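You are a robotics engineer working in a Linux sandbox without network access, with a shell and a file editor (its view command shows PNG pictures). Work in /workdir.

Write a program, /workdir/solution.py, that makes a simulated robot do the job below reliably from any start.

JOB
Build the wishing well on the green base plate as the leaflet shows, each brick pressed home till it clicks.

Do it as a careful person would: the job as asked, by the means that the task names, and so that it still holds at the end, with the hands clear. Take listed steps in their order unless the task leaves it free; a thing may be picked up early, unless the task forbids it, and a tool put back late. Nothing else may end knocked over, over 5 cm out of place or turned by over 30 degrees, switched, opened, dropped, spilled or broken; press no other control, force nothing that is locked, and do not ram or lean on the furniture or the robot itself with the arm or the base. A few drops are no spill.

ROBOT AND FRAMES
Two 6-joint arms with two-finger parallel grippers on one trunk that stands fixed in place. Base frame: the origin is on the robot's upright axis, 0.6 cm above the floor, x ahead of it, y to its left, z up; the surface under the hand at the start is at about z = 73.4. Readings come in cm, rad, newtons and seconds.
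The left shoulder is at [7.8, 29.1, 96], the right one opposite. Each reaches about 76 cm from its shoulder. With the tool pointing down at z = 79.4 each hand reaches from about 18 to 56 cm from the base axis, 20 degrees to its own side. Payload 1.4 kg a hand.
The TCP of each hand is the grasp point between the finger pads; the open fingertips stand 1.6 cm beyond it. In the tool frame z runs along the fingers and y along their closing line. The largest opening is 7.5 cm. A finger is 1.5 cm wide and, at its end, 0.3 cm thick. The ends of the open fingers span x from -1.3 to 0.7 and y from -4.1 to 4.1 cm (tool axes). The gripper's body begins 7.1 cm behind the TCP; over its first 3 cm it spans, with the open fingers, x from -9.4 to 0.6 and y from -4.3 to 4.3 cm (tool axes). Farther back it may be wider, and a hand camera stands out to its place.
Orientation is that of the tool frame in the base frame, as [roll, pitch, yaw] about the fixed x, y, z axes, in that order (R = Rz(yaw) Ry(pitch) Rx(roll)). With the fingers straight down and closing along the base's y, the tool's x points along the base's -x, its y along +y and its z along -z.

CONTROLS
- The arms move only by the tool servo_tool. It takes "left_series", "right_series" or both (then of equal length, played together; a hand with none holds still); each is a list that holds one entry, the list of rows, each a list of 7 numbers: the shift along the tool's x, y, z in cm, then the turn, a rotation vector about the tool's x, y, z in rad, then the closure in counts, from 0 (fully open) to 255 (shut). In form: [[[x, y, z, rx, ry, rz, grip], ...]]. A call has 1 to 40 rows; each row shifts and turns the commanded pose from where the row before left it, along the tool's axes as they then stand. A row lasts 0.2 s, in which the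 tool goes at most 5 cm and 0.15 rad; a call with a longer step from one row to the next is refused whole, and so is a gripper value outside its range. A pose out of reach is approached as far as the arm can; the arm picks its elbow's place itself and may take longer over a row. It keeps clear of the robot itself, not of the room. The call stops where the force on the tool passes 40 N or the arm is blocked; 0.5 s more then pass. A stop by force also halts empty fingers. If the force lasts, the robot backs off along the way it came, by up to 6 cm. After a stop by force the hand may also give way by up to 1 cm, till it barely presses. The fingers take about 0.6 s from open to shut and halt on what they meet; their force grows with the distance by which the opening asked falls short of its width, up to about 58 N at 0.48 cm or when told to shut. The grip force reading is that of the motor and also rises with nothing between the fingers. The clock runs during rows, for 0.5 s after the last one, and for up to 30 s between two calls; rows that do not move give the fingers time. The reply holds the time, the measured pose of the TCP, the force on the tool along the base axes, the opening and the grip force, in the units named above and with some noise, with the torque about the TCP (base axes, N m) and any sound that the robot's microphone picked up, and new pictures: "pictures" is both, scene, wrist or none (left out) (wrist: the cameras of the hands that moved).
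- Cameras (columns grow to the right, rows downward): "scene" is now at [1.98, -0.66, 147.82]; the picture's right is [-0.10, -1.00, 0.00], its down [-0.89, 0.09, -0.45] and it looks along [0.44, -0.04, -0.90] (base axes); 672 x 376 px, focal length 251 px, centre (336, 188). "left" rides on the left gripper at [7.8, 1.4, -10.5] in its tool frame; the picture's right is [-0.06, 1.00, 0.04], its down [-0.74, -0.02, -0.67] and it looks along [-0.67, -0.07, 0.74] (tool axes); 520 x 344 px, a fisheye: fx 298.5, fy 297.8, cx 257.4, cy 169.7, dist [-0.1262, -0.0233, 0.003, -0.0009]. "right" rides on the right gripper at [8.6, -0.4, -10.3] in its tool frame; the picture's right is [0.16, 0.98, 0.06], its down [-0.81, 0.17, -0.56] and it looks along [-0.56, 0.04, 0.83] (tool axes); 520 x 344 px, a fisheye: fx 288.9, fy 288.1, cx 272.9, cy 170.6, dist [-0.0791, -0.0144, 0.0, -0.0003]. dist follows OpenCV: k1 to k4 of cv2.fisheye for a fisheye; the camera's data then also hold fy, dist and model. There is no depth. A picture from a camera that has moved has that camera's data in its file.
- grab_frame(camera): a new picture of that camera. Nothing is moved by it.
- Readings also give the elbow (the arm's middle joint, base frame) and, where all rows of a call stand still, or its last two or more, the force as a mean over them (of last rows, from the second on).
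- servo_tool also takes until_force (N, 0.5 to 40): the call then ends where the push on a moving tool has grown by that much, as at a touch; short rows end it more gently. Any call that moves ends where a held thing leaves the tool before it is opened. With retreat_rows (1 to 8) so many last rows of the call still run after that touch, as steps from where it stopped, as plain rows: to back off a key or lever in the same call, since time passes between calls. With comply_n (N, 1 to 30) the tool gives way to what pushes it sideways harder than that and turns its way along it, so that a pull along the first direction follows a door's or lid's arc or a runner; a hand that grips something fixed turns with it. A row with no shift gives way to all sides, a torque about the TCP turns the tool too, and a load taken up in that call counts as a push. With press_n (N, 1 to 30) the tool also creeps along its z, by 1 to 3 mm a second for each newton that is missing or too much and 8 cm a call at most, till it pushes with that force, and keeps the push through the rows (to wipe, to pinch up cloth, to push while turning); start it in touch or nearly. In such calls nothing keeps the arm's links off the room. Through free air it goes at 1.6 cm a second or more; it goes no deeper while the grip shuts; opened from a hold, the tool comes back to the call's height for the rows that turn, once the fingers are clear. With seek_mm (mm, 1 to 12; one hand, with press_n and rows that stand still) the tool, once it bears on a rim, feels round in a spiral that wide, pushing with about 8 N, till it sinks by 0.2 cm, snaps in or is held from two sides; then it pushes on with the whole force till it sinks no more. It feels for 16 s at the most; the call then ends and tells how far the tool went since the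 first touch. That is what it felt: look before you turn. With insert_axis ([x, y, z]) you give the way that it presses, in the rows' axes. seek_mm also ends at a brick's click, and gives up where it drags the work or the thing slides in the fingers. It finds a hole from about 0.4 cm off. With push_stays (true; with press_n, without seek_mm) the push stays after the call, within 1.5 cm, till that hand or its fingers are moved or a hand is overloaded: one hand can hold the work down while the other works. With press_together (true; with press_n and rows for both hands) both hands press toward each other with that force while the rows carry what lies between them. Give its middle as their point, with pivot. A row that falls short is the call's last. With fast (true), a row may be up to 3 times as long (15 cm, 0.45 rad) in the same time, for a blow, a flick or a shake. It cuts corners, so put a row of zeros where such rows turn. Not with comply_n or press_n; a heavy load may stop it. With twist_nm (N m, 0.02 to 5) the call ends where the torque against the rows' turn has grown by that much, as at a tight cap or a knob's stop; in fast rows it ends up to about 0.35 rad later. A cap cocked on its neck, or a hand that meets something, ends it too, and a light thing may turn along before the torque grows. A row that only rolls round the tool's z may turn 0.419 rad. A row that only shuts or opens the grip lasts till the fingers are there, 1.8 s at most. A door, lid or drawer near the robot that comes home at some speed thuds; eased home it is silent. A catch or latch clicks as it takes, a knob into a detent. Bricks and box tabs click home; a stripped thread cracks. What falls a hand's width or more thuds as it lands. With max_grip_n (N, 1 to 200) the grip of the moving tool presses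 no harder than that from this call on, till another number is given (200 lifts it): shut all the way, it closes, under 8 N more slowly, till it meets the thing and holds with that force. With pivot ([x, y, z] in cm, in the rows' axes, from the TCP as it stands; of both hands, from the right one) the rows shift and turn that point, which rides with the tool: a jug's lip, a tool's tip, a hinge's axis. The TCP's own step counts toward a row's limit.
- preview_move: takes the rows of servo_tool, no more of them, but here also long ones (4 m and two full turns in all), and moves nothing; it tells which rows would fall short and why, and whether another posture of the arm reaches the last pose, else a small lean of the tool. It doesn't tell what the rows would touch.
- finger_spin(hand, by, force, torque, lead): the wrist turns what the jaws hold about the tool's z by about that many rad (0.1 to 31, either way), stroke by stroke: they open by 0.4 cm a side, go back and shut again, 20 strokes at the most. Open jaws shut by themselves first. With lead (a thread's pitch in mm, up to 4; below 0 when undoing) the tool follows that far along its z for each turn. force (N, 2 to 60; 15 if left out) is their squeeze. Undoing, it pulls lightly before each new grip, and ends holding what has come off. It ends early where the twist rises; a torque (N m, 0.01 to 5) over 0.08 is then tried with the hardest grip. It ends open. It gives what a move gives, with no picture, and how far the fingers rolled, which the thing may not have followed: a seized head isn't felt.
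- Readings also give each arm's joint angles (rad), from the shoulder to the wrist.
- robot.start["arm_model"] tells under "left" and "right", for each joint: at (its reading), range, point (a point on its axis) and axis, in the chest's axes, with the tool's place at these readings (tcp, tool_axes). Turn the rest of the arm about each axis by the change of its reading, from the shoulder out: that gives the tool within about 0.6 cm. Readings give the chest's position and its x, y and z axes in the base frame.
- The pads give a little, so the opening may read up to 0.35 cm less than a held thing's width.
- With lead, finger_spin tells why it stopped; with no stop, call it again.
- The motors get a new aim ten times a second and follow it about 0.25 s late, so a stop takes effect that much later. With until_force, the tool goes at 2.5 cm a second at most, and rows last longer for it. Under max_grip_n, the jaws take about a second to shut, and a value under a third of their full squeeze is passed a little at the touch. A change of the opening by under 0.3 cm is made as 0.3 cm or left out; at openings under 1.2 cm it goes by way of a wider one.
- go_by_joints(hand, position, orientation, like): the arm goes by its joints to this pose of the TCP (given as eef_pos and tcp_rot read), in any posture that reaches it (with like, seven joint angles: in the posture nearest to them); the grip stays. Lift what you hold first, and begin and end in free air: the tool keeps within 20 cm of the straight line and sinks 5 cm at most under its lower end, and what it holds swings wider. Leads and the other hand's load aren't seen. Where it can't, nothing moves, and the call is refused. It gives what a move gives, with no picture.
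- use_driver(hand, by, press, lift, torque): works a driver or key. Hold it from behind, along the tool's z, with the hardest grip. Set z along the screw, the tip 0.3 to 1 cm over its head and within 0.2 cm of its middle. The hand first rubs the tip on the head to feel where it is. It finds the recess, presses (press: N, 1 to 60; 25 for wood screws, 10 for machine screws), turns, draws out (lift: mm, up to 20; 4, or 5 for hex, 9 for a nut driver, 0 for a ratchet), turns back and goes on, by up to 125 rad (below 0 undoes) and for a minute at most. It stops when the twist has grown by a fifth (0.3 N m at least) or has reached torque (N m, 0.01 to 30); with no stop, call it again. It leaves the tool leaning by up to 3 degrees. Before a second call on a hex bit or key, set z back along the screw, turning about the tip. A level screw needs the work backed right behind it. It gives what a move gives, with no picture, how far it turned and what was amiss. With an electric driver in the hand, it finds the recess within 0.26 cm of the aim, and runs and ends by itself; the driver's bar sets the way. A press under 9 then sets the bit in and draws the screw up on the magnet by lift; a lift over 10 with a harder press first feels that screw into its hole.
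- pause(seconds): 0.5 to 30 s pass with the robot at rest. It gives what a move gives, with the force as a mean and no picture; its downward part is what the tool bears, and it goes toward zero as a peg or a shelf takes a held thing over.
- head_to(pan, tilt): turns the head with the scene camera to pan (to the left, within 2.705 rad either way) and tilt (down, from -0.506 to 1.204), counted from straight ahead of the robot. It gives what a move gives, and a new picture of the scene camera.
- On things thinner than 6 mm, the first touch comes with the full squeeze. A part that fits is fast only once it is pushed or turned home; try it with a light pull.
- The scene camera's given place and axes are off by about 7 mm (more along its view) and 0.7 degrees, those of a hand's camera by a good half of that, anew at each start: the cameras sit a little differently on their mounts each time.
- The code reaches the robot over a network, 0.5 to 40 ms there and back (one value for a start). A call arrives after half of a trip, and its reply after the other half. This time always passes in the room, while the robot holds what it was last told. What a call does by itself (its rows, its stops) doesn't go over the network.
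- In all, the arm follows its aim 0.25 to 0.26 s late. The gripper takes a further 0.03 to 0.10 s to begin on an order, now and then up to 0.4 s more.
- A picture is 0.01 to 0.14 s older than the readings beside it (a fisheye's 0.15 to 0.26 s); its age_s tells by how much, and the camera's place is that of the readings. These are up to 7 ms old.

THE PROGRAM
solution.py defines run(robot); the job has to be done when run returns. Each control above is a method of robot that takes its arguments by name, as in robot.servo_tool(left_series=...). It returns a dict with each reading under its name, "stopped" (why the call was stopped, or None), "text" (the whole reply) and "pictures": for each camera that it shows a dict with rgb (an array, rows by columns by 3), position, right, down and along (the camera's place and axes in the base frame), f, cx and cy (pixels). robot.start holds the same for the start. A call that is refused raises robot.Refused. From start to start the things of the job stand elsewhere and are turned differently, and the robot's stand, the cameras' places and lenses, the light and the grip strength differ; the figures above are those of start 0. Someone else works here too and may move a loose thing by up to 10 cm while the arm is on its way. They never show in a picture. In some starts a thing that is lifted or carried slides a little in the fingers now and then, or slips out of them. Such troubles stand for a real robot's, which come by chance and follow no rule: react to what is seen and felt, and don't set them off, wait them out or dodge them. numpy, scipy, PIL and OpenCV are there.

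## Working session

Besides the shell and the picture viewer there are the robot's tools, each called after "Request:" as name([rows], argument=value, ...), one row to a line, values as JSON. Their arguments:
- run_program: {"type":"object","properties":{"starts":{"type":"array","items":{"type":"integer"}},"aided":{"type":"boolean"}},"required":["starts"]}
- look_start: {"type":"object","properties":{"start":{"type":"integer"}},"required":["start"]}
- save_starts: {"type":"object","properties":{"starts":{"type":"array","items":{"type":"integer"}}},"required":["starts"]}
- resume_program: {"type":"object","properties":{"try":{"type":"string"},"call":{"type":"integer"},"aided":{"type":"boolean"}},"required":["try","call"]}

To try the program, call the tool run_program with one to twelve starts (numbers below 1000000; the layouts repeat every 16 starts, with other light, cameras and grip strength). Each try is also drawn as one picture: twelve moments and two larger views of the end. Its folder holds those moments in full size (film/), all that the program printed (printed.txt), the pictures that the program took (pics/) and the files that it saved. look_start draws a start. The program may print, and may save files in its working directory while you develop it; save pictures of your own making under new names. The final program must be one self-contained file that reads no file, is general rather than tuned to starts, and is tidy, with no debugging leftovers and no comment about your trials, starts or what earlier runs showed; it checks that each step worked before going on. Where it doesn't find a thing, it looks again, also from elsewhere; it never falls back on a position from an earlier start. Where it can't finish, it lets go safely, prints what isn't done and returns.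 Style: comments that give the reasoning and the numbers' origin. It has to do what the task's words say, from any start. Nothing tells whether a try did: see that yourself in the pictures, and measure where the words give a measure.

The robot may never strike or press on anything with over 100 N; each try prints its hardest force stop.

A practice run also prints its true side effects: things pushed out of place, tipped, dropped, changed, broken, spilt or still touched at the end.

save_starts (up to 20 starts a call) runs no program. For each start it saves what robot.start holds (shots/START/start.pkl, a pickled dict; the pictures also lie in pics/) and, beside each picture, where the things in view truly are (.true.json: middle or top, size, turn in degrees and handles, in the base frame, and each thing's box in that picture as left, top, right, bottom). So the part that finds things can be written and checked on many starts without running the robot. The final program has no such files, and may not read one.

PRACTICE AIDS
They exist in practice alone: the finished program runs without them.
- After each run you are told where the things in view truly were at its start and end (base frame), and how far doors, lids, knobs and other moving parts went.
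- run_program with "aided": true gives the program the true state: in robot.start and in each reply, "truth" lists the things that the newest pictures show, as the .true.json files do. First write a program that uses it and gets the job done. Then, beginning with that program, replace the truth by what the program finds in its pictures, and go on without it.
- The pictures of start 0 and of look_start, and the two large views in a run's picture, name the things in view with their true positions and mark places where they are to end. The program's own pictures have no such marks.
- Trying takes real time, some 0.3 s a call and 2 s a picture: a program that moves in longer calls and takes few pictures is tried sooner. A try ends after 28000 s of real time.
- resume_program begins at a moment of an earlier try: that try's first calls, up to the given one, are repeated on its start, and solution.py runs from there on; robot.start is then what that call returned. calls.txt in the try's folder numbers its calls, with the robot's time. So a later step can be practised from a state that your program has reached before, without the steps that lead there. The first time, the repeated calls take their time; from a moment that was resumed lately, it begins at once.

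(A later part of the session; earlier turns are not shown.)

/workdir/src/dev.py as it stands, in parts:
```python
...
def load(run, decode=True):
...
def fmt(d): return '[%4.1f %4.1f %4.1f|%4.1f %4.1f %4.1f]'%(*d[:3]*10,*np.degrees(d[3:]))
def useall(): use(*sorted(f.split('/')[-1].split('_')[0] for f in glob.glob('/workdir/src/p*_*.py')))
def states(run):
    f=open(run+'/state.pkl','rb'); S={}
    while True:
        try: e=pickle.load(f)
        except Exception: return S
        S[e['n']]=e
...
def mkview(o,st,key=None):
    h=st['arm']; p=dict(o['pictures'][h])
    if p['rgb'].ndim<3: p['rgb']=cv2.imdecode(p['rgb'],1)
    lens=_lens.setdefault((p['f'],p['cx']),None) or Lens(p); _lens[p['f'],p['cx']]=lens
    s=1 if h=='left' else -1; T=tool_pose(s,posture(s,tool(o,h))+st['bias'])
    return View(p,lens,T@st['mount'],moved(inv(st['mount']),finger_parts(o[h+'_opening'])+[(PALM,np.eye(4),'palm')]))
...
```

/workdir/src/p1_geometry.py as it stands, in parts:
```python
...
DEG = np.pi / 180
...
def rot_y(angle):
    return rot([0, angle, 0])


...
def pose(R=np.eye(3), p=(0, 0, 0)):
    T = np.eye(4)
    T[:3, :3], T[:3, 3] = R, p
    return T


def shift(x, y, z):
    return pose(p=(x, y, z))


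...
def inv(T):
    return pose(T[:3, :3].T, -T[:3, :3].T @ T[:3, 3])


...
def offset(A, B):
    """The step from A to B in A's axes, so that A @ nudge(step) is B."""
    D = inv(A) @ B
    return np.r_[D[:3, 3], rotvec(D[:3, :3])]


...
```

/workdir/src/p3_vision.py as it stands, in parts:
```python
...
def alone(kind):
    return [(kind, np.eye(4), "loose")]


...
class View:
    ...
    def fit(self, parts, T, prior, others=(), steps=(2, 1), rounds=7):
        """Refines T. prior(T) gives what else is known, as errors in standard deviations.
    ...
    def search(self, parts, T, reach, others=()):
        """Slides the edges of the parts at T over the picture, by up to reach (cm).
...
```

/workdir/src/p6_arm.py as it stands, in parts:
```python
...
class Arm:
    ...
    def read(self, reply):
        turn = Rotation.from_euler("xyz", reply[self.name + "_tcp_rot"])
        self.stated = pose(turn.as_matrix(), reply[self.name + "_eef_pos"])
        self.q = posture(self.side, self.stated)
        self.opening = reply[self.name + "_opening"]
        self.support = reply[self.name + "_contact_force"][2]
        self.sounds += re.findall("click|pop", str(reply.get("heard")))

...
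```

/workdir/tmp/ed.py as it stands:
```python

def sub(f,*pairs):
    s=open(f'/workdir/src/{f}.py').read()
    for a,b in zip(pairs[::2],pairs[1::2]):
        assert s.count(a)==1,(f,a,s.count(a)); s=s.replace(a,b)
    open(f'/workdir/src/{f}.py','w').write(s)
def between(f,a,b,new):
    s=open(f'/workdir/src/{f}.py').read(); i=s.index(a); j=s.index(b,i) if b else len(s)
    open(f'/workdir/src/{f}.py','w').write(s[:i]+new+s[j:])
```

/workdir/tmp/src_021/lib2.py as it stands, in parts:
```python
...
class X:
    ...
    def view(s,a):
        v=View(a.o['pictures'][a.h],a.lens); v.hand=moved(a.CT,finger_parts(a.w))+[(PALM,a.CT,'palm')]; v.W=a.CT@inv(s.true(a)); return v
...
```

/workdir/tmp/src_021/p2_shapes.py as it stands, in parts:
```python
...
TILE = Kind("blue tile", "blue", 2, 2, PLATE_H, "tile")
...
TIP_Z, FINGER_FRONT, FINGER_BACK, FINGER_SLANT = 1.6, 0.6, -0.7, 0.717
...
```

View /workdir/tmp/m.png

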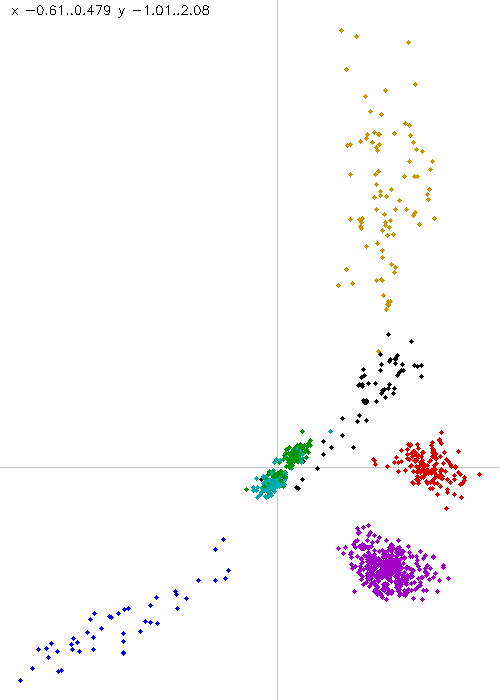

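```bash
cd /workdir && cat > tmp/e6.py <<'E'
exec(open('tmp/ed.py').read())
between('p7_find','COLOURS = {','GOOD_MATCH =','''COLOURS = {
    "blue": ((-9, 0.5), (-140, -90), (0.25, 9)),
    "purple": ((-9, 0.2), (-90, -38), (0.22, 9)),
    "pink": ((-1.9, 9), (-38, 35), (0.17, 9)),
    "yellow": ((-9, 9), (55, 105), (0.45, 9)),
    "brown": ((-9, 0.1), (-140, 110), (0, 0.9)),
    "grey": ((-2.2, 0.2), (-180, 180), (0, 0.26)),
    "white": ((-1.4, 9), (-180, 180), (0, 0.26)),
}
''')
E
python tmp/e6.py; python - <<'E'
exec(open('/workdir/src/dev.py').read()); useall()
import re
run='/workdir/runs/024_start4'; L={e[0]:e for e in load(run,False)}; S=states(run)
for n in (50,):
    st=S[n]; view=mkview(L[n][3],st); kind=TILE; before=st['load'][1]; mount=st['mount']
    pads, to_camera = shift(0, 0, TIP_Z - 0.5), inv(mount)
    def prior(T): return offset(pads, mount @ T @ inv(before) @ pads) / [0.3, 0.1, 0.4, 0.02, 0.15, 0.05]
    for angle in np.array([0, -7, 7, -15, 15, -25, 25]) * DEG:
        match, T = view.search(alone(kind), to_camera @ pads @ pose(rot_y(angle)) @ inv(pads) @ before, 0.9)
        m2=view.search(alone(kind), to_camera @ pads @ pose(rot_y(angle)) @ inv(pads) @ before, 0.9,view.hand)[0]
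        T2,g=view.fit(alone(kind),T,prior,view.hand)
        print(round(angle/DEG),'%.2f %.2f'%(match,m2),fmt(offset(pads, mount @ T @ inv(before) @ pads)),'%.0f'%g,fmt(offset(pads, mount @ T2 @ inv(before) @ pads)))
for run in sorted(glob.glob('/workdir/runs/02[14]_*')):
    T=open(run+'/exp.txt').read().split('\n'); out=[]; ns=0
    for i,l in enumerate(T):
        if 'STEP' in l or 'REGRASP' in l: ns=0
        if 'STEP' in l: name=l.split()[3][:2]+l.split()[4][-1]
        if ' slide ' in l: ns+=1
        if ' rests ' in l:
            nx=[x for x in T[i+1:i+9] if '!' not in x and 'well' not in x]
            if not(' press ' in nx[0] or ' check ' in nx[0]): continue
            num=lambda s:[float(x) for x in re.findall(r'-?\d+\.\d*',s)]
            m=num(T[i-1]); r=num(l); ck=[x for x in nx if ' check ' in x]
            if not ck: continue
            c=num(ck[0]); ok='click' in ck[0] or (np.hypot(*c[:2])<1.5 and -1<c[2]<4.1)
            out.append('%s%s s%d %.1f>%.1f(%.1f)'%('' if ok else '**',name,ns,m[2],r[2],np.hypot(*r[:2])))
    print(run[-11:],'; '.join(out))
E
```

```text
0 0.45 0.77 [ 2.3 -0.1  1.7| 0.1  1.1 -0.0] 74 [ 0.8  0.1  3.5| 1.0 -0.5  0.2]
-7 0.49 0.74 [ 5.5 -0.3  3.9| 0.2 -4.4 -0.1] 41 [ 5.4  0.1  5.9| 0.5  0.2  0.3]
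7 0.45 0.72 [ 3.1 -0.2  2.3| 0.1  8.5 -0.0] 46 [ 1.0  0.3  6.2| 0.4 11.6 -0.6]
-15 0.49 0.66 [ 4.8  0.7  3.3|-0.2 -12.7 -0.3] 70 [ 4.0  0.1  5.0| 0.9 -11.8  0.2]
15 0.42 0.44 [ 3.1 -0.2  2.3| 0.1 16.5 -0.0] 47 [ 0.9  0.3  6.3| 0.3 12.0 -0.5]
-25 0.42 0.67 [ 5.6  0.6  3.9|-0.2 -22.3 -0.3] 70 [ 4.0  0.1  5.0| 1.0 -11.8  0.2]
25 0.60 0.28 [ 4.7 -0.3  3.4| 0.2 27.3 -0.0] 47 [ 0.9  0.4  6.4| 0.1 12.0 -0.8]
/021_start0 ble s1 3.5>3.3(0.1); gr6 s1 3.8>3.6(0.1); gr6 s1 4.0>3.6(0.2); gr2 s2 3.5>3.3(0.1); gr2 s3 3.4>3.3(0.1); whd s1 3.0>3.6(0.1); whd s1 2.6>3.6(0.1); pid s0 3.4>3.9(0.1); pid s0 2.5>3.3(0.1); br6 s2 3.9>3.9(0.3); pu2 s0 3.5>3.6(0.4); pue s1 3.2>3.0(0.1); pue s1 3.0>3.9(0.4); pue s0 3.2>3.6(0.3); pue s1 2.7>3.3(0.1); yed s1 3.4>3.6(0.3)
/021_start1 ble s1 3.6>3.6(0.1); gr6 s2 3.9>3.6(0.3); gr6 s0 3.7>3.6(0.1); gr2 s0 3.6>3.3(0.6); gr2 s4 3.7>3.0(0.1); **whd s3 5.3>3.9(0.3); **whd s0 2.3>3.3(0.1); **whd s0 0.2>0.2(0.4)
021_start11 ble s1 3.5>3.0(0.2); gr6 s1 3.8>3.3(0.3)
021_start12 ble s1 4.2>3.3(0.2); gr6 s1 3.7>3.6(0.1); gr6 s1 3.5>3.3(0.2); gr2 s1 3.3>3.0(0.3); gr2 s1 3.5>3.0(0.2); whd s0 2.5>3.6(0.3); whd s0 2.7>3.6(0.1); pid s0 2.3>3.3(0.3); pid s1 3.3>3.9(0.0); br6 s1 3.5>3.6(0.2); pu2 s0 2.9>3.3(0.2); pue s1 3.0>2.7(0.1); pue s2 4.2>3.0(0.6); pue s0 3.7>3.3(0.2); pue s0 3.0>3.9(0.2); pue s1 3.0>3.3(0.3); yed s0 2.9>3.3(0.1)
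021_start14 ble s0 3.3>3.6(0.2); gr6 s2 3.5>3.6(0.3); gr6 s2 3.5>3.6(0.1); gr2 s1 3.2>3.3(0.2); gr2 s1 3.2>3.0(0.1); whd s1 2.4>3.9(0.4); whd s0 2.3>3.3(0.4); pid s0 2.5>3.3(0.2); pid s0 2.8>3.6(0.3); br6 s0 3.2>3.3(0.3); pu2 s0 2.9>3.6(0.1); pue s0 3.3>3.3(0.4); pue s1 3.5>3.0(0.3); pue s0 3.1>3.9(0.1); pue s1 2.4>3.0(0.4)
/021_start5 ble s0 3.8>3.6(0.1); gr6 s1 4.0>3.6(0.4); gr6 s2 4.6>3.9(0.1); gr2 s1 4.0>3.3(0.2); gr2 s3 3.4>3.3(0.1); whd s0 3.2>3.6(0.1); whd s2 4.1>3.6(0.2); pid s0 2.7>3.6(0.2); pid s0 2.2>3.3(0.4); br6 s1 3.9>3.9(0.7); pu2 s0 3.3>3.6(0.1); pue s1 4.6>3.0(0.1); pue s0 2.9>3.3(0.2); pue s0 3.3>3.3(0.2); pue s2 3.9>3.0(0.1); yed s0 3.2>3.3(0.1)
/021_start6 ble s2 3.7>3.3(0.3); gr6 s1 3.4>3.6(0.2); gr6 s0 3.4>3.3(0.3); gr2 s2 3.8>3.0(0.2); gr2 s1 3.7>3.3(0.1); whd s1 2.4>3.6(0.4)
/021_start8 ble s1 4.4>3.6(0.3); gr6 s1 3.6>3.3(0.0); gr6 s2 3.8>3.3(0.3); gr2 s5 3.7>3.3(0.3); gr2 s0 3.3>3.3(0.1); whd s0 2.0>3.3(0.2); whd s0 2.3>3.9(0.8); pid s1 2.7>3.6(0.2); pid s0 2.3>3.3(0.3); br6 s1 3.3>3.9(0.2); pu2 s1 2.8>3.3(0.4); pue s1 3.9>2.7(0.5); pue s7 2.4>3.3(0.3); pue s0 3.1>3.3(0.1); pue s1 3.7>3.3(0.0); yed s0 2.9>3.3(0.4)
024_start10 ble s3 3.6>3.3(0.1); gr6 s1 3.5>3.3(0.1); gr6 s1 3.5>3.6(0.4); gr2 s4 2.9>3.0(0.3); gr2 s9 3.1>3.0(0.3); whd s0 2.1>3.3(0.4); whd s1 2.1>3.3(0.3); pid s0 2.2>3.3(0.1)
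024_start13 ble s0 3.9>3.6(0.2); gr6 s1 3.9>3.6(0.3); gr6 s1 3.9>3.6(0.2); gr2 s3 4.0>3.3(0.2); gr2 s1 3.0>3.3(0.2); whd s0 2.0>3.3(0.2); whd s0 2.2>3.3(0.4); pid s0 2.4>3.3(0.2); pid s0 2.6>3.3(0.1); br6 s1 3.7>3.0(0.5); pu2 s0 3.3>3.6(0.1); pue s1 3.9>3.9(0.4); pue s1 3.7>3.0(0.3); pue s1 3.3>3.0(0.2); pue s1 3.1>3.9(0.3); yed s1 2.7>3.0(0.2)
024_start15 ble s1 3.1>3.3(0.1); gr6 s2 3.8>3.6(0.1); gr6 s1 3.7>3.6(0.3); gr2 s2 4.0>3.3(0.1); gr2 s2 3.2>3.0(0.4); whd s0 1.8>3.6(0.2); whd s0 1.2>3.3(0.7); pid s0 2.3>3.6(0.4); **pid s0 2.7>3.3(0.7)
/024_start2 ble s0 3.5>3.6(0.2); gr6 s1 3.8>3.3(0.4); gr6 s0 4.2>3.9(0.4); gr2 s3 3.6>3.3(0.5); gr2 s1 3.0>3.0(0.1); whd s1 2.7>3.6(0.1); whd s0 2.8>3.6(0.2); pid s0 2.5>3.6(0.0); pid s0 2.6>3.3(0.1); br6 s1 3.5>3.6(0.3); pu2 s0 3.1>3.3(0.1); pue s1 3.7>3.6(0.6); pue s1 3.7>2.7(0.4); pue s0 3.6>3.3(0.2); pue s1 3.6>3.9(0.8); yed s0 3.0>3.3(0.3)
/024_start3 ble s0 3.9>3.6(0.5); gr6 s1 3.8>3.6(0.0); gr6 s1 3.5>3.6(0.2); gr2 s3 3.4>2.7(0.2); gr2 s1 3.7>3.3(0.1); whd s0 2.5>3.3(0.1); whd s1 2.9>3.6(0.5); pid s1 2.1>3.6(0.4); pid s0 2.4>3.3(0.0); br6 s0 2.8>3.3(0.2); pu2 s0 3.0>3.3(0.3); pue s2 3.5>3.9(0.2); pue s1 3.5>3.0(0.3); pue s0 3.1>3.6(0.2); pue s1 3.6>3.3(0.2); yed s0 3.4>3.3(0.8)
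/024_start4 **ble s3 0.9>0.9(1.1); **ble s0 2.5>3.3(0.7); **ble s3 -0.2>-0.2(0.9); ble s0 1.7>3.3(0.9); gr6 s1 3.9>3.6(0.4); gr6 s1 4.3>3.3(0.1); gr2 s1 3.9>3.0(0.2); gr2 s2 3.1>3.3(0.3); whd s0 2.8>3.3(0.4)
/024_start7 ble s1 3.9>3.3(0.2); gr6 s1 4.0>3.3(0.1); gr6 s1 3.8>3.6(0.3); gr2 s1 3.5>3.3(0.2); gr2 s4 3.3>3.0(0.2); whd s0 2.8>3.3(0.3); whd s0 2.9>3.3(0.2); pid s0 1.9>3.3(0.2); pid s0 3.2>3.6(0.1); br6 s0 2.8>3.3(0.3); pu2 s0 3.6>3.3(0.1); pue s1 3.7>3.6(0.1); pue s1 4.1>3.0(0.2); pue s0 3.6>3.3(0.2); pue s1 3.9>3.3(0.1); yed s0 2.3>3.3(0.2)
/024_start9 **ble s0 5.4>3.9(0.7)
```

```bash
cd /workdir && wc -l src/*.py && cat src/p1_geometry.py src/p2_shapes.py
```

```text
    92 src/dev.py
    70 src/lib0.py
    40 src/lib1.py
    91 src/lib2.py
    94 src/p1_geometry.py
   167 src/p2_shapes.py
   361 src/p3_vision.py
    59 src/p4_kinematics.py
    88 src/p5_survey.py
   169 src/p6_arm.py
   141 src/p7_find.py
    64 src/p8_plan.py
   226 src/p9_site.py
   199 src/pa_choose.py
   474 src/pb_build.py
    69 src/rec.py
  2404 total
import re
from collections import namedtuple
from contextlib import suppress
from functools import cache, cached_property
from itertools import product

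import cv2
import numpy as np
from scipy import ndimage
from scipy.optimize import least_squares
from scipy.spatial.transform import Rotation

# --------------------------------------------------------------------------------------
# Poses (4 x 4 matrices; cm and rad)
# --------------------------------------------------------------------------------------

DEG = np.pi / 180
UP = np.array([0.0, 0.0, 1.0])
DOWN = np.diag([-1.0, 1.0, -1.0])  # the tool's axes with the fingers straight down


def rot(vector):
    return cv2.Rodrigues(np.asarray(vector, float))[0]


def rotvec(R):
    return Rotation.from_matrix(R).as_rotvec()


def rot_x(angle):
    return rot([angle, 0, 0])


def rot_y(angle):
    return rot([0, angle, 0])


def rot_z(angle):
    return rot([0, 0, angle])


def pose(R=np.eye(3), p=(0, 0, 0)):
    T = np.eye(4)
    T[:3, :3], T[:3, 3] = R, p
    return T


def shift(x, y, z):
    return pose(p=(x, y, z))


def raised(T, height):
    return shift(0, 0, height) @ T


def inv(T):
    return pose(T[:3, :3].T, -T[:3, :3].T @ T[:3, 3])


def apply(T, points):
    return np.asarray(points, float) @ T[:3, :3].T + T[:3, 3]


def nudge(step):
    """The pose made of a shift (first three numbers) and a rotation vector."""
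    return pose(rot(step[3:]), step[:3])


def offset(A, B):
    """The step from A to B in A's axes, so that A @ nudge(step) is B."""
    D = inv(A) @ B
    return np.r_[D[:3, 3], rotvec(D[:3, :3])]


def yaw_of(T):
    return np.arctan2(T[1, 0] - T[0, 1], T[0, 0] + T[1, 1])


def levelled(T):
    return pose(rot_z(yaw_of(T)), T[:3, 3])


def tilt_of(T):
    return np.arccos(np.clip(T[2, 2], -1, 1))


def wrap(angle, period=2 * np.pi):
    return (angle + period / 2) % period - period / 2


def norm(vector):
    return float(np.linalg.norm(vector))


# --------------------------------------------------------------------------------------
# The bricks and the model of the leaflet
# --------------------------------------------------------------------------------------

# The set is of the common double size: studs 1.6 cm apart, a brick three plates high.
PITCH, PLATE_H, BRICK_H = 1.6, 0.64, 1.92
STUD_R, BORE_R, STUD_H = 0.46, 0.28, 0.42
SEAM = 0.008  # each side stands back this far from the grid
SLOPE_LIP = 0.62  # the upright edge at a slope's low end


class Solid:
    """A convex body, given by planes n.x <= d, or an upright cylinder, with studs on top.

    A brick's frame lies in the middle of its underside, with z up and x along its length;
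    a slope falls toward +x."""

    def __init__(self, planes, corners, radius=None, studs=None, height=0.0):
        self.planes = np.array(planes, np.float32)
        self.corners = np.array(corners, float)
        self.radius, self.studs, self.height = radius, studs, height

    def cast(self, eye, rays):
        """For rays (3 x n) from the eye: distance, face number and two shading values."""
        eye = eye.astype(np.float32)
        along = self.planes[:, :3] @ rays + np.float32(1e-9)
        reach = (self.planes[:, 3] - self.planes[:, :3] @ eye)[:, None] / along
        enter = np.where(along < 0, reach, -np.inf)
        face, near = enter.argmax(0), enter.max(0)
        far = np.where(along > 0, reach, np.inf).min(0)
        shade = np.full((2, len(near)), np.nan, np.float32)  # NaN marks a flat face
        if self.radius:
            first, last = cross_circle(eye[:2, None], rays[:2], self.radius)
            side = first > near
            near, far = np.maximum(near, first), np.minimum(far, last)
            face[side] = 2
            shade[:, side] = (eye[:2, None] + near[side] * rays[:2, side]) / self.radius
        near[(near > far) | (near <= 0)] = np.inf
        if self.studs:
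            self.cast_studs(eye, rays, near, face, shade)
        return near, face, shade

    def cast_studs(self, eye, rays, near, face, shade):
        """Adds the hollow studs: faces 8 (wall), 9 (rim), 10 (bore) and 11 (bore's floor)."""
        (x0, nx), (y0, ny) = self.studs
        fall = rays[2] - np.float32(1e-7)
        top, foot = (self.height + STUD_H - eye[2]) / fall, (self.height - eye[2]) / fall
        if nx * ny <= 4 and eye[2] < 0.4 * norm(eye):  # seen from the side: try each stud
            centres = [np.float32([[x0 + i * PITCH], [y0 + j * PITCH]])
                       for i in range(nx) for j in range(ny)]
        else:  # seen from above, a ray can only meet the stud that it passes nearest to
            first = np.float32([[x0], [y0]])
            cell = np.rint((eye[:2, None] + (top + foot) / 2 * rays[:2] - first) / PITCH)
            centres = [first + PITCH * np.clip(cell, 0, np.float32([[nx - 1], [ny - 1]]))]
        for centre in centres:
            start = np.broadcast_to(eye[:2, None] - centre, rays[:2].shape)
            enter, leave = cross_circle(start, rays[:2], STUD_R)
            at = np.maximum(enter, np.minimum(top, foot))
            hit = np.flatnonzero((at < np.minimum(leave, np.maximum(top, foot))) & (at < near))
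            spot = start[:, hit] + at[hit] * rays[:2, hit]
            radius = np.hypot(*spot) + 1e-6
            wall = enter[hit] > top[hit]
            bore = ~wall & (radius < BORE_R)
            back = cross_circle(start[:, hit], rays[:2, hit], BORE_R)[1]
            floor = bore & (back > foot[hit])
            # The rim is rounded off to both sides, so its shading turns with the radius.
            lean = np.where(wall, 1, (2 * radius - STUD_R - BORE_R) / (STUD_R - BORE_R))
            inside = (start[:, hit] + np.minimum(back, foot[hit]) * rays[:2, hit]) / BORE_R
            near[hit] = at[hit]
            face[hit] = 9 - wall + bore + floor.astype(int)
            shade[:, hit] = np.where(bore, inside, spot / radius * lean)


def cross_circle(start, rays, radius):
    """Where rays in the plane enter and leave a circle about the origin."""
    a = rays[0] ** 2 + rays[1] ** 2 + np.float32(1e-9)
    middle = -(start[0] * rays[0] + start[1] * rays[1]) / a
    room = radius ** 2 - (start[0] * rays[1] - start[1] * rays[0]) ** 2 / a
    half = np.where(room > 0, np.sqrt(np.abs(room) / a), np.float32(-1e6))
    return middle - half, middle + half


def box_planes(x0, x1, y0, y1, z0, z1):
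    return [(0, 0, 1, z1), (0, 0, -1, -z0), (1, 0, 0, x1), (-1, 0, 0, -x0),
            (0, 1, 0, y1), (0, -1, 0, -y0)]


def box_corners(x0, x1, y0, y1, z0, z1):
    return [(x, y, z) for x in (x0, x1) for y in (y0, y1) for z in (z0, z1)]


class Kind(Solid):
    """A kind of brick. It looks the same again after a turn by its period."""

    def __init__(self, name, colour, nx, ny, height, form="box"):
        self.name, self.colour, self.form = name, colour, form
        self.half = hx, hy = nx * PITCH / 2 - SEAM, ny * PITCH / 2 - SEAM
        self.period = 2 * np.pi if form == "slope" else np.pi / 2 if nx == ny else np.pi
        self.top = height + (0 if form == "tile" else STUD_H)
        planes = box_planes(-hx, hx, -hy, hy, 0, height)
        studs = [((1 - nx) * PITCH / 2, nx), ((1 - ny) * PITCH / 2, ny)]
        if form == "slope":
            planes.append(((height - SLOPE_LIP) / hx, 0, 1, height))
            studs[0] = (-PITCH / 2, 1)
        super().__init__(planes[:2] if form == "round" else planes,
                         box_corners(-hx, hx, -hy, hy, 0, self.top),
                         hx if form == "round" else None,
                         None if form == "tile" else studs, height)


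BASE = Kind("green base plate", "green", 8, 8, PLATE_H)
TILE = Kind("blue tile", "blue", 2, 2, PLATE_H, "tile")
LONG = Kind("grey 2x6 brick", "grey", 6, 2, BRICK_H)
GREY = Kind("grey 2x2 brick", "grey", 2, 2, BRICK_H)
WHITE = Kind("white round brick", "white", 2, 2, BRICK_H, "round")
PINK = Kind("pink round brick", "pink", 2, 2, BRICK_H, "round")
BEAM = Kind("brown 2x6 plate", "brown", 6, 2, PLATE_H)
PURPLE = Kind("purple 2x2 brick", "purple", 2, 2, BRICK_H)
SLOPE = Kind("purple slope", "purple", 2, 2, BRICK_H, "slope")
YELLOW = Kind("yellow round brick", "yellow", 2, 2, BRICK_H, "round")


def seat(x, y, plates, turn=0.0):
    """A brick's pose on the base plate: studs from its middle and height in plates."""
    return pose(rot_z(turn), (x * PITCH, y * PITCH, plates * PLATE_H))


# Steps 2 to 10 of the leaflet, in its order (step 1 is the base plate itself).
LEAFLET = [
    (2, TILE, seat(0, 0, 1)),
    (3, LONG, seat(0, 2, 1)), (3, LONG, seat(0, -2, 1)),
    (4, GREY, seat(2, 0, 1)), (4, GREY, seat(-2, 0, 1)),
    (5, WHITE, seat(2, 0, 4)), (5, WHITE, seat(-2, 0, 4)),
    (6, PINK, seat(2, 0, 7)), (6, PINK, seat(-2, 0, 7)),
    (7, BEAM, seat(0, 0, 10)),
    (8, PURPLE, seat(0, 0, 11)), (8, SLOPE, seat(2, 0, 11)), (8, SLOPE, seat(-2, 0, 11, np.pi)),
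    (9, SLOPE, seat(1, 0, 14)), (9, SLOPE, seat(-1, 0, 14, np.pi)),
    (10, YELLOW, seat(0, 0, 17)),
]

# A finger in the tool's frame, measured in pictures: its end, its straight edge toward the
# camera, the slanting edge at its back, and its thickness, which grows in two stretches
# (thickness carried on to the end, growth for each cm).
TIP_Z, FINGER_FRONT, FINGER_BACK, FINGER_SLANT = 1.6, 0.6, -0.7, 0.717
FINGER_TAPERS = ((0.258, 0.182), (-0.376, 0.416))


def finger_solid(side, thickness, growth):
    planes = [(0, 0, 1, TIP_Z), (0, 0, -1, 8), (1, 0, 0, FINGER_FRONT), (0, -side, 0, 0),
              (-1, 0, FINGER_SLANT, FINGER_SLANT * TIP_Z - FINGER_BACK),
              (0, side, growth, thickness + growth * TIP_Z)]
    root = side * (thickness + growth * (8 + TIP_Z))
    return Solid(planes, box_corners(FINGER_BACK, FINGER_FRONT, 0, side * 0.3, TIP_Z, TIP_Z)
                 + box_corners(-8, FINGER_FRONT, 0, root, -8, -8))


FINGERS = [(side, finger_solid(side, *taper)) for side in (1, -1) for taper in FINGER_TAPERS]
# A box round the fingers' roots and their rails, which hide the rest of the picture.
PALM = Solid(box_planes(-9.4, 0.7, -7, 7, -8, -5.5), box_corners(-9.4, 0.7, -7, 7, -8, -5.5))


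def finger_parts(opening):
    """The fingers as (solid, pose in the tool's frame, number shared by one finger)."""
    apart = opening + 0.11  # a brick's width less the opening that is read when holding it
    return [(solid, shift(0, side * apart / 2, 0), ("finger", side)) for side, solid in FINGERS]
```

```bash
cd /workdir && cat src/p3_vision.py
```

```text
# --------------------------------------------------------------------------------------
# Seeing: known shapes are drawn into the picture and moved till they explain it
# --------------------------------------------------------------------------------------

FACES = 12  # face numbers of one solid
PATCH, RIM = 18, 3  # the side of a patch and the margin for its blur, in pixels
BLUR = 1.1  # the lens's blur with our own smoothing, in pixels
GRAIN = 1.5  # what is left of the picture's noise, in grey levels
OPPONENT = np.float32([[0.58, 0.58, 0.58], [0.71, -0.71, 0], [0.41, 0.41, -0.82]])
_gap = np.arange(PATCH)[:, None] + RIM - np.arange(PATCH + 2 * RIM)
SMOOTH = np.float32(np.exp(-_gap ** 2 / (2 * BLUR ** 2)))
SMOOTH /= SMOOTH.sum(1, keepdims=True)
SMOOTH_BETWEEN = (SMOOTH[:, 1:] + SMOOTH[:, :-1]) / 2  # for values between two pixels


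class Lens:
    """Turns points in a camera's frame into pixels, and pixels into rays."""

    def __init__(self, picture):
        self.focal = np.array([picture["f"], picture.get("fy", picture["f"])])
        self.centre = np.array([picture["cx"], picture["cy"]])
        self.size = picture["rgb"].shape[1::-1]
        self.angles = np.linspace(0, 1.2, 600)
        if picture.get("model") == "fisheye":
            bend = sum(k * self.angles ** (2 * i + 2) for i, k in enumerate(picture["dist"]))
            radii = self.angles * (1 + bend)
        else:
            radii = np.tan(self.angles)
        self.radii = np.maximum.accumulate(radii) + 1e-6 * self.angles
        self.tables = {}

    def project(self, points):
        points = np.asarray(points, float)
        aside = np.hypot(points[..., 0], points[..., 1]) + 1e-9
        radius = np.interp(np.arctan2(aside, points[..., 2]), self.angles, self.radii)
        return self.centre + self.focal * points[..., :2] * (radius / aside)[..., None]

    def rays(self, pixels):
        flat = (np.asarray(pixels, float) - self.centre) / self.focal
        radius = np.linalg.norm(flat, axis=-1, keepdims=True) + 1e-9
        angle = np.interp(radius, self.radii, self.angles)
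        return np.concatenate([flat / radius * np.sin(angle), np.cos(angle)], -1)

    def table(self, step):
        """For a picture shrunk by step: each pixel's ray, and pixels per sideways radian."""
        if step not in self.tables:
            rows, cols = np.mgrid[:self.size[1] // step, :self.size[0] // step]
            pixels = np.stack([cols, rows], -1) * step + (step - 1) / 2
            # Rays are staggered within their pixels, so that blurred edges fall between them.
            stagger = np.stack([(rows * 2 + cols // 5) % 5, (cols * 2 + rows // 5) % 5], -1)
            rays = self.rays(pixels + (stagger - 2) / 5 * step)
            spread = np.stack([self.rays(pixels + d) - self.rays(pixels - d)
                               for d in np.eye(2) * step / 2] + [self.rays(pixels)], -1)
            gain = np.linalg.inv(spread + 1e-7 * np.eye(3))[..., :2, :]
            self.tables[step] = np.float32(rays), np.float32(np.clip(gain, -3e3, 3e3))
        return self.tables[step]


class Drawing:
    """Solids (solid, pose in the camera's frame, name) cast into a window of the picture."""

    def __init__(self, lens, step, window, parts):
        x0, y0, x1, y1 = window
        self.rays = lens.table(step)[0][y0:y1, x0:x1]
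        size = self.rays.shape[:2]
        self.depth = np.full(size, np.inf, np.float32)
        self.label = np.zeros(size, np.int32)
        self.part = np.full(size, -1, np.int32)
        self.shade = np.full(size + (2,), np.nan, np.float32)
        names = [name for _, _, name in parts]
        for index, (solid, T, name) in enumerate(parts):
            inside = np.zeros(size, np.uint8)
            hull = cv2.convexHull(np.int32(outline(lens, solid, T) / step - (x0, y0)))
            cv2.fillConvexPoly(inside, hull, 1)
            cv2.polylines(inside, [hull], True, 1, 4)
            rows, cols = np.nonzero(inside)
            if len(rows) == 0:
                continue
            rays = np.float32(T[:3, :3].T) @ self.rays[rows, cols].T
            depth, face, shade = solid.cast(inv(T)[:3, 3], rays)
            front = depth < self.depth[rows, cols]
            where = rows[front], cols[front]
            self.depth[where], self.part[where] = depth[front], index
            self.label[where] = 1 + FACES * names.index(name) + face[front]
            self.shade[where] = shade.T[front]


def outline(lens, solid, T):
    """Pixels round a solid: its corners and, as a fisheye bends edges, points between."""
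    corners = apply(T, solid.corners)
    return lens.project(((corners[:, None] + corners) / 2).reshape(-1, 3))


def moved(T, parts):
    return [(solid, T @ local, name) for solid, local, name in parts]


def alone(kind):
    return [(kind, np.eye(4), "loose")]


def edge_field(image):
    """Edges as vectors at twice their angle, which is blind to the sign of the contrast."""
    gx = cv2.Sobel(image, cv2.CV_32F, 1, 0, scale=1 / 8).reshape(*image.shape[:2], -1)
    gy = cv2.Sobel(image, cv2.CV_32F, 0, 1, scale=1 / 8).reshape(gx.shape)
    return np.stack([(gx * gx - gy * gy).sum(-1), 2 * (gx * gy).sum(-1)], -1)


def edge_distance(mask):
    """Each pixel's distance from the edge of a mask, below zero inside."""
    mask = np.uint8(mask)
    distance = (cv2.distanceTransform(1 - mask, cv2.DIST_L2, 5)
                - cv2.distanceTransform(mask, cv2.DIST_L2, 5))
    return cv2.GaussianBlur(np.clip(distance, -200, 200), (0, 0), 1)


def camera_pose(picture):
    axes = np.array([picture[k] for k in ("right", "down", "along")], float).T
    return pose(Rotation.from_matrix(axes).as_matrix(), picture["position"])


class View:
    """One picture, with the means to find and to fit shapes in it.

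    hand holds the parts of the gripper that stand in the picture, in the camera's frame."""

    def __init__(self, picture, lens, camera, hand=()):
        self.lens, self.rgb = lens, np.asarray(picture["rgb"])
        self.camera, self.hand = camera, list(hand)
        self.images, self.fields = {}, {}

    def cover(self, parts):
        """1 for the pixels that these parts (in the camera's frame) take up."""
        drawn = Drawing(self.lens, 2, (0, 0, *np.array(self.lens.size) // 2), parts)
        return cv2.resize(np.uint8(drawn.part >= 0), self.lens.size)

    @cached_property
    def free(self):
        """1 for the pixels that show the room, 0 for the hand and a fisheye's black corners."""
        black = cv2.morphologyEx(np.uint8(self.rgb.max(2) < 8), cv2.MORPH_OPEN, np.ones((7, 7)))
        return np.float32(cv2.dilate(black | self.cover(self.hand), np.ones((5, 5))) == 0)

    @cached_property
    def balanced(self):
        """The picture without its colour cast. The fingers are nearly grey: next to a white
        brick they have 7 % more red."""
        fingers = cv2.erode(self.cover(self.hand[:len(FINGERS)]), np.ones((13, 13)))
        cast = self.rgb[fingers > 0].mean(0) / (1.07, 1, 1)
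        return self.rgb * np.float32(cast.mean() / cast)

    def shows(self, kind, T):
        """The share of a brick at T (camera's frame) that is in the picture and not hidden."""
        pixels = outline(self.lens, kind, T)
        return ndimage.map_coordinates(self.free, pixels.T[::-1], order=0).mean()

    def sample(self, image, points):
        """The values of an image of this view at points in the camera's frame."""
        pixels = self.lens.project(points)
        return ndimage.map_coordinates(image, pixels.T[::-1], order=1, mode="nearest")

    def image(self, step):
        if step not in self.images:
            image = np.float32(self.rgb) @ OPPONENT.T
            if step > 1:
                image = cv2.resize(image, None, fx=1 / step, fy=1 / step,
                                   interpolation=cv2.INTER_AREA)
            self.images[step] = cv2.GaussianBlur(image, (0, 0), 0.5 if step == 1 else 0.95)
        return self.images[step]

    def window(self, parts, step, margin):
        pixels = np.concatenate([outline(self.lens, solid, T) for solid, T, _ in parts]) / step
        size = np.array(self.lens.size) // step
        return (np.clip(pixels.min(0) - margin, 0, size).astype(int),
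                np.clip(pixels.max(0) + margin, 0, size).astype(int))

    def compare(self, parts, T, others, step):
        """How well the parts at pose T explain the picture, and the way to a better pose.

        Gloss and shadows leave no colour to rely on, so in each small patch every face gets
        the colour (with a gradient) that fits best. What is left over tells how the edges
        should move. Returns the gain over a blank patch, summed, and the normal equations
        for a step of T in its own axes."""
        low, high = self.window(moved(T, parts), step, 3)
        cells = (np.array(self.lens.size) // step - 2 * RIM) // PATCH
        low = np.clip((low - RIM) // PATCH, 0, cells) * PATCH
        high = np.clip(-(-(high - RIM) // PATCH), 0, cells) * PATCH + 2 * RIM
        if (high - low <= 2 * RIM).any():
            return 0.0, np.zeros((6, 6)), np.zeros(6)
        drawn = Drawing(self.lens, step, (*low, *high), moved(T, parts) + others)
        region = np.s_[low[1]:high[1], low[0]:high[0]]
        ours = (drawn.part >= 0) & (drawn.part < len(parts))
        side = PATCH + 2 * RIM

        def tiles(array):
            windows = np.lib.stride_tricks.sliding_window_view(array, (side, side), (0, 1))
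            return windows[::PATCH, ::PATCH]

        core = np.s_[..., RIM:-RIM, RIM:-RIM]
        used = tiles(ours)[core].sum((2, 3)) > 8
        count = int(used.sum())
        if count == 0:
            return 0.0, np.zeros((6, 6)), np.zeros(6)

        # Each face in a patch gives three terms: a colour and its change in two directions.
        label = tiles(drawn.label)[used]
        patch = np.arange(count)[:, None, None]
        total = int(label.max()) + 1
        area = np.bincount((patch * total + label).ravel(), minlength=count * total)
        area = area.reshape(count, total)
        rank = np.minimum(np.argsort(np.argsort(-area, 1), 1), 9)[patch, label]
        ramp = np.float32(np.mgrid[:side, :side] / side - 0.5)
        shade = tiles(drawn.shade)[used]
        shade = np.where(np.isnan(shade), ramp, shade)
        faces = int(rank.max()) + 1
        sharp = np.zeros((count, 3, faces, side, side), np.float32)
        rows, cols = np.ogrid[:side, :side]
        for term, value in enumerate((1, shade[:, 0], shade[:, 1])):
            sharp[patch, term, rank, rows, cols] = value

        def blurred(array, down=SMOOTH, across=SMOOTH):
            half = (array.reshape(-1, array.shape[-1]) @ across.T)
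            return (down @ half.reshape(-1, array.shape[-2], PATCH)).reshape(count, -1, PATCH ** 2)

        terms = blurred(sharp)
        seen = tiles(self.image(step)[region])[used][core].reshape(count, 3, -1)
        seen = seen - seen.mean(2, keepdims=True)
        ridge = np.diag(np.repeat(np.float32([0.02, 0.3, 0.3]), faces))
        colours = np.linalg.solve(terms @ terms.swapaxes(1, 2) + ridge,
                                  terms @ seen.swapaxes(1, 2)).swapaxes(1, 2)
        rest = seen - colours @ terms
        spread = (rest ** 2).mean(2) + GRAIN ** 2
        blank = ramp[core].reshape(2, -1) - ramp[core].mean()
        blank_rest = seen - seen @ blank.T @ blank / (blank[0] ** 2).sum()
        gain = np.log(((blank_rest ** 2).mean(2) + GRAIN ** 2) / spread).sum()
        gain -= 0.1 * ((area > 3).sum() - count)  # what any further face gains by chance

        # An edge moves with the nearer of its two sides.
        depth = np.where(ours, drawn.depth, np.float32(1))
        point = (drawn.rays * depth[..., None] - np.float32(T[:3, 3])) @ np.float32(T[:3, :3])
        slide = self.lens.table(step)[1][region] * (ours / depth)[..., None, None]
        slide = (slide.reshape(-1, 3) @ np.float32(T[:3, :3])).reshape(slide.shape)
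        flow = np.concatenate([slide, np.cross(point[:, :, None], slide)], -1)
        flow_x, flow_y = flow[:, :, 0].copy(), flow[:, :, 1].copy()
        np.copyto(flow_x[:, :-1], flow[:, 1:, 0],
                  where=(drawn.depth[:, 1:] < drawn.depth[:, :-1])[..., None])
        np.copyto(flow_y[:-1], flow[1:, :, 1],
                  where=(drawn.depth[1:] < drawn.depth[:-1])[..., None])
        painted = (colours @ sharp.reshape(count, 3 * faces, -1)).reshape(count, 3, 1, side, side)
        change = -blurred(np.diff(painted, axis=4) * tiles(flow_x)[used][:, None, :, :, :-1],
                          across=SMOOTH_BETWEEN)
        change -= blurred(np.diff(painted, axis=3) * tiles(flow_y)[used][:, None, :, :-1],
                          down=SMOOTH_BETWEEN)

        # Pixels and patches that stay unexplained (glints, foreign edges) count for less.
        weight = 1 / (1 + (rest ** 2 / spread[..., None]).sum(1, keepdims=True) / 12)
        both = np.concatenate([change, rest], 1)
        weighted = terms * weight
        both -= np.linalg.solve(weighted @ terms.swapaxes(1, 2) + ridge,
                                weighted @ both.swapaxes(1, 2)).swapaxes(1, 2) @ terms
        change, rest = both[:, :18].reshape(count, 3, 6, -1), both[:, 18:, :, None]
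        # Some 25 neighbouring pixels share one error, for the blur.
        weighted = change * (weight[:, None] / (25 * spread[..., None, None]))
        return (float(gain), np.float64((weighted @ change.swapaxes(2, 3)).sum((0, 1))),
                np.float64((weighted @ rest).sum((0, 1))[:, 0]))

    def fit(self, parts, T, prior, others=(), steps=(2, 1), rounds=7):
        """Refines T. prior(T) gives what else is known, as errors in standard deviations.

        Returns the pose and its gain."""
        gain = 0.0
        size = max(np.abs(apply(local, solid.corners)).max() for solid, local, _ in parts)
        for step in steps:
            for _ in range(rounds):
                gain, H, g = self.compare(parts, T, list(others), step)
                error = prior(T)
                J = np.array([(prior(T @ nudge(d * 1e-4)) - error) / 1e-4 for d in np.eye(6)])
                move = np.linalg.solve(H + J @ J.T + 1e-3 * np.eye(6), g - J @ error)
                T = T @ nudge(move)
                if norm(move[:3]) + size * norm(move[3:]) < 0.012 * step ** 2:
                    break
        return T, gain

    def fit_outline(self, parts, T, mask, prior, others):
        """Pulls the parts' free outline onto the edge of a mask, also from far off."""
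        distance = edge_distance(mask)
        for reach in (12, 4, 1.5):  # pixels; points farther from the edge hardly count
            points = self.outline_points(parts, T, others)
            if len(points) < 12:
                break

            def errors(move):
                gap = self.sample(distance, apply(T @ nudge(move), points)) / reach
                soft = np.sign(gap) * np.sqrt(np.log1p(gap ** 2) * 60 / len(points))
                return np.r_[soft, prior(T @ nudge(move))]

            # The solver scales its trial steps by the start value, so that must not be zero.
            T = T @ nudge(least_squares(lambda x: errors(x - 1), np.ones(6), diff_step=1e-3,
                                        x_scale=[1, 1, 1, 0.1, 0.1, 0.1], method="lm",
                                        max_nfev=100, xtol=1e-3).x - 1)
        return T

    def outline_share(self, parts, T, mask, others):
        """The share of the parts' free outline that lies on the edge of a mask."""
        gaps = self.sample(edge_distance(mask), apply(T, self.outline_points(parts, T, others)))
        return (np.sum(np.abs(gaps) < 3) + 5) / (len(gaps) + 10)  # a few points tell little

    def outline_points(self, parts, T, others):
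        """Points of the parts that border on the background, in the parts' own frame."""
        low, high = self.window(moved(T, parts), 2, 3)
        if (high - low < 4).any():
            return np.zeros((0, 3))
        drawn = Drawing(self.lens, 2, (*low, *high), moved(T, parts) + list(others))
        edge = ((drawn.part >= 0) & ndimage.binary_dilation(drawn.part < 0)
                & ~ndimage.binary_dilation(drawn.part >= len(parts), iterations=3))
        return apply(inv(T), drawn.rays[edge] * drawn.depth[edge, None])

    def edges(self, step):
        """The picture's edges; all from about 5 grey levels a pixel on count alike."""
        if step not in self.fields:
            field = edge_field(self.image(step) if step > 1 else
                               cv2.GaussianBlur(self.image(1), (0, 0), 0.8))
            free = cv2.resize(self.free, field.shape[1::-1], interpolation=cv2.INTER_AREA)
            self.fields[step] = field * (free / (np.linalg.norm(field, axis=-1) + 20))[..., None]
        return self.fields[step]

    def search(self, parts, T, reach, others=()):
        """Slides the edges of the parts at T over the picture, by up to reach (cm).

        Returns the best match (1 with all edges in place) and the pose that has it."""
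        distance, parts = norm(T[:3, 3]), moved(T, parts)
        step = 1 if distance > 24 and reach < 3 and len(parts) == 1 else 2
        low, high = self.window(parts, step, 3)
        if (high - low < 8).any():
            return 0.0, T
        drawn = Drawing(self.lens, step, (*low, *high), parts + list(others))
        hidden, face = drawn.part >= len(parts), (drawn.label - 1) % FACES
        if np.count_nonzero(drawn.label[~hidden]) < 30:
            return 0.0, T
        # A stud's rim looks like the top, and its bore is all dark.
        label = drawn.label - 9 * (face == 9) - (face == 11)
        masks = np.float32(label[..., None] == np.unique(label))
        lines = edge_field(cv2.GaussianBlur(masks, (0, 0), 0.9))
        lines[cv2.dilate(np.uint8(hidden), np.ones((7, 7))) > 0] = 0
        length = np.linalg.norm(lines, axis=-1, keepdims=True) + 1e-9
        template = lines - length * lines.sum((0, 1)) / length.sum()  # blind to parallel lines
        template /= (template * lines / length).sum() + 1e-6
        r = int(reach / distance * self.lens.focal[0] / step) + 1
        field = cv2.copyMakeBorder(self.edges(step), r, r, r, r, cv2.BORDER_CONSTANT)
        match = cv2.matchTemplate(field[low[1]:high[1] + 2 * r, low[0]:high[0] + 2 * r],
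                                  template, cv2.TM_CCORR)
        row, col = np.unravel_index(match.argmax(), match.shape)
        middle = (low + high) / 2 * step
        before, after = self.lens.rays([middle, middle + np.array([col - r, row - r]) * step])
        return float(match[row, col]), pose(rot(np.cross(before, after))) @ T


def near_to(T, spread):
    """A prior: the pose is T, give or take spread (six numbers, in T's axes)."""
    return lambda other: offset(T, other) / spread
```

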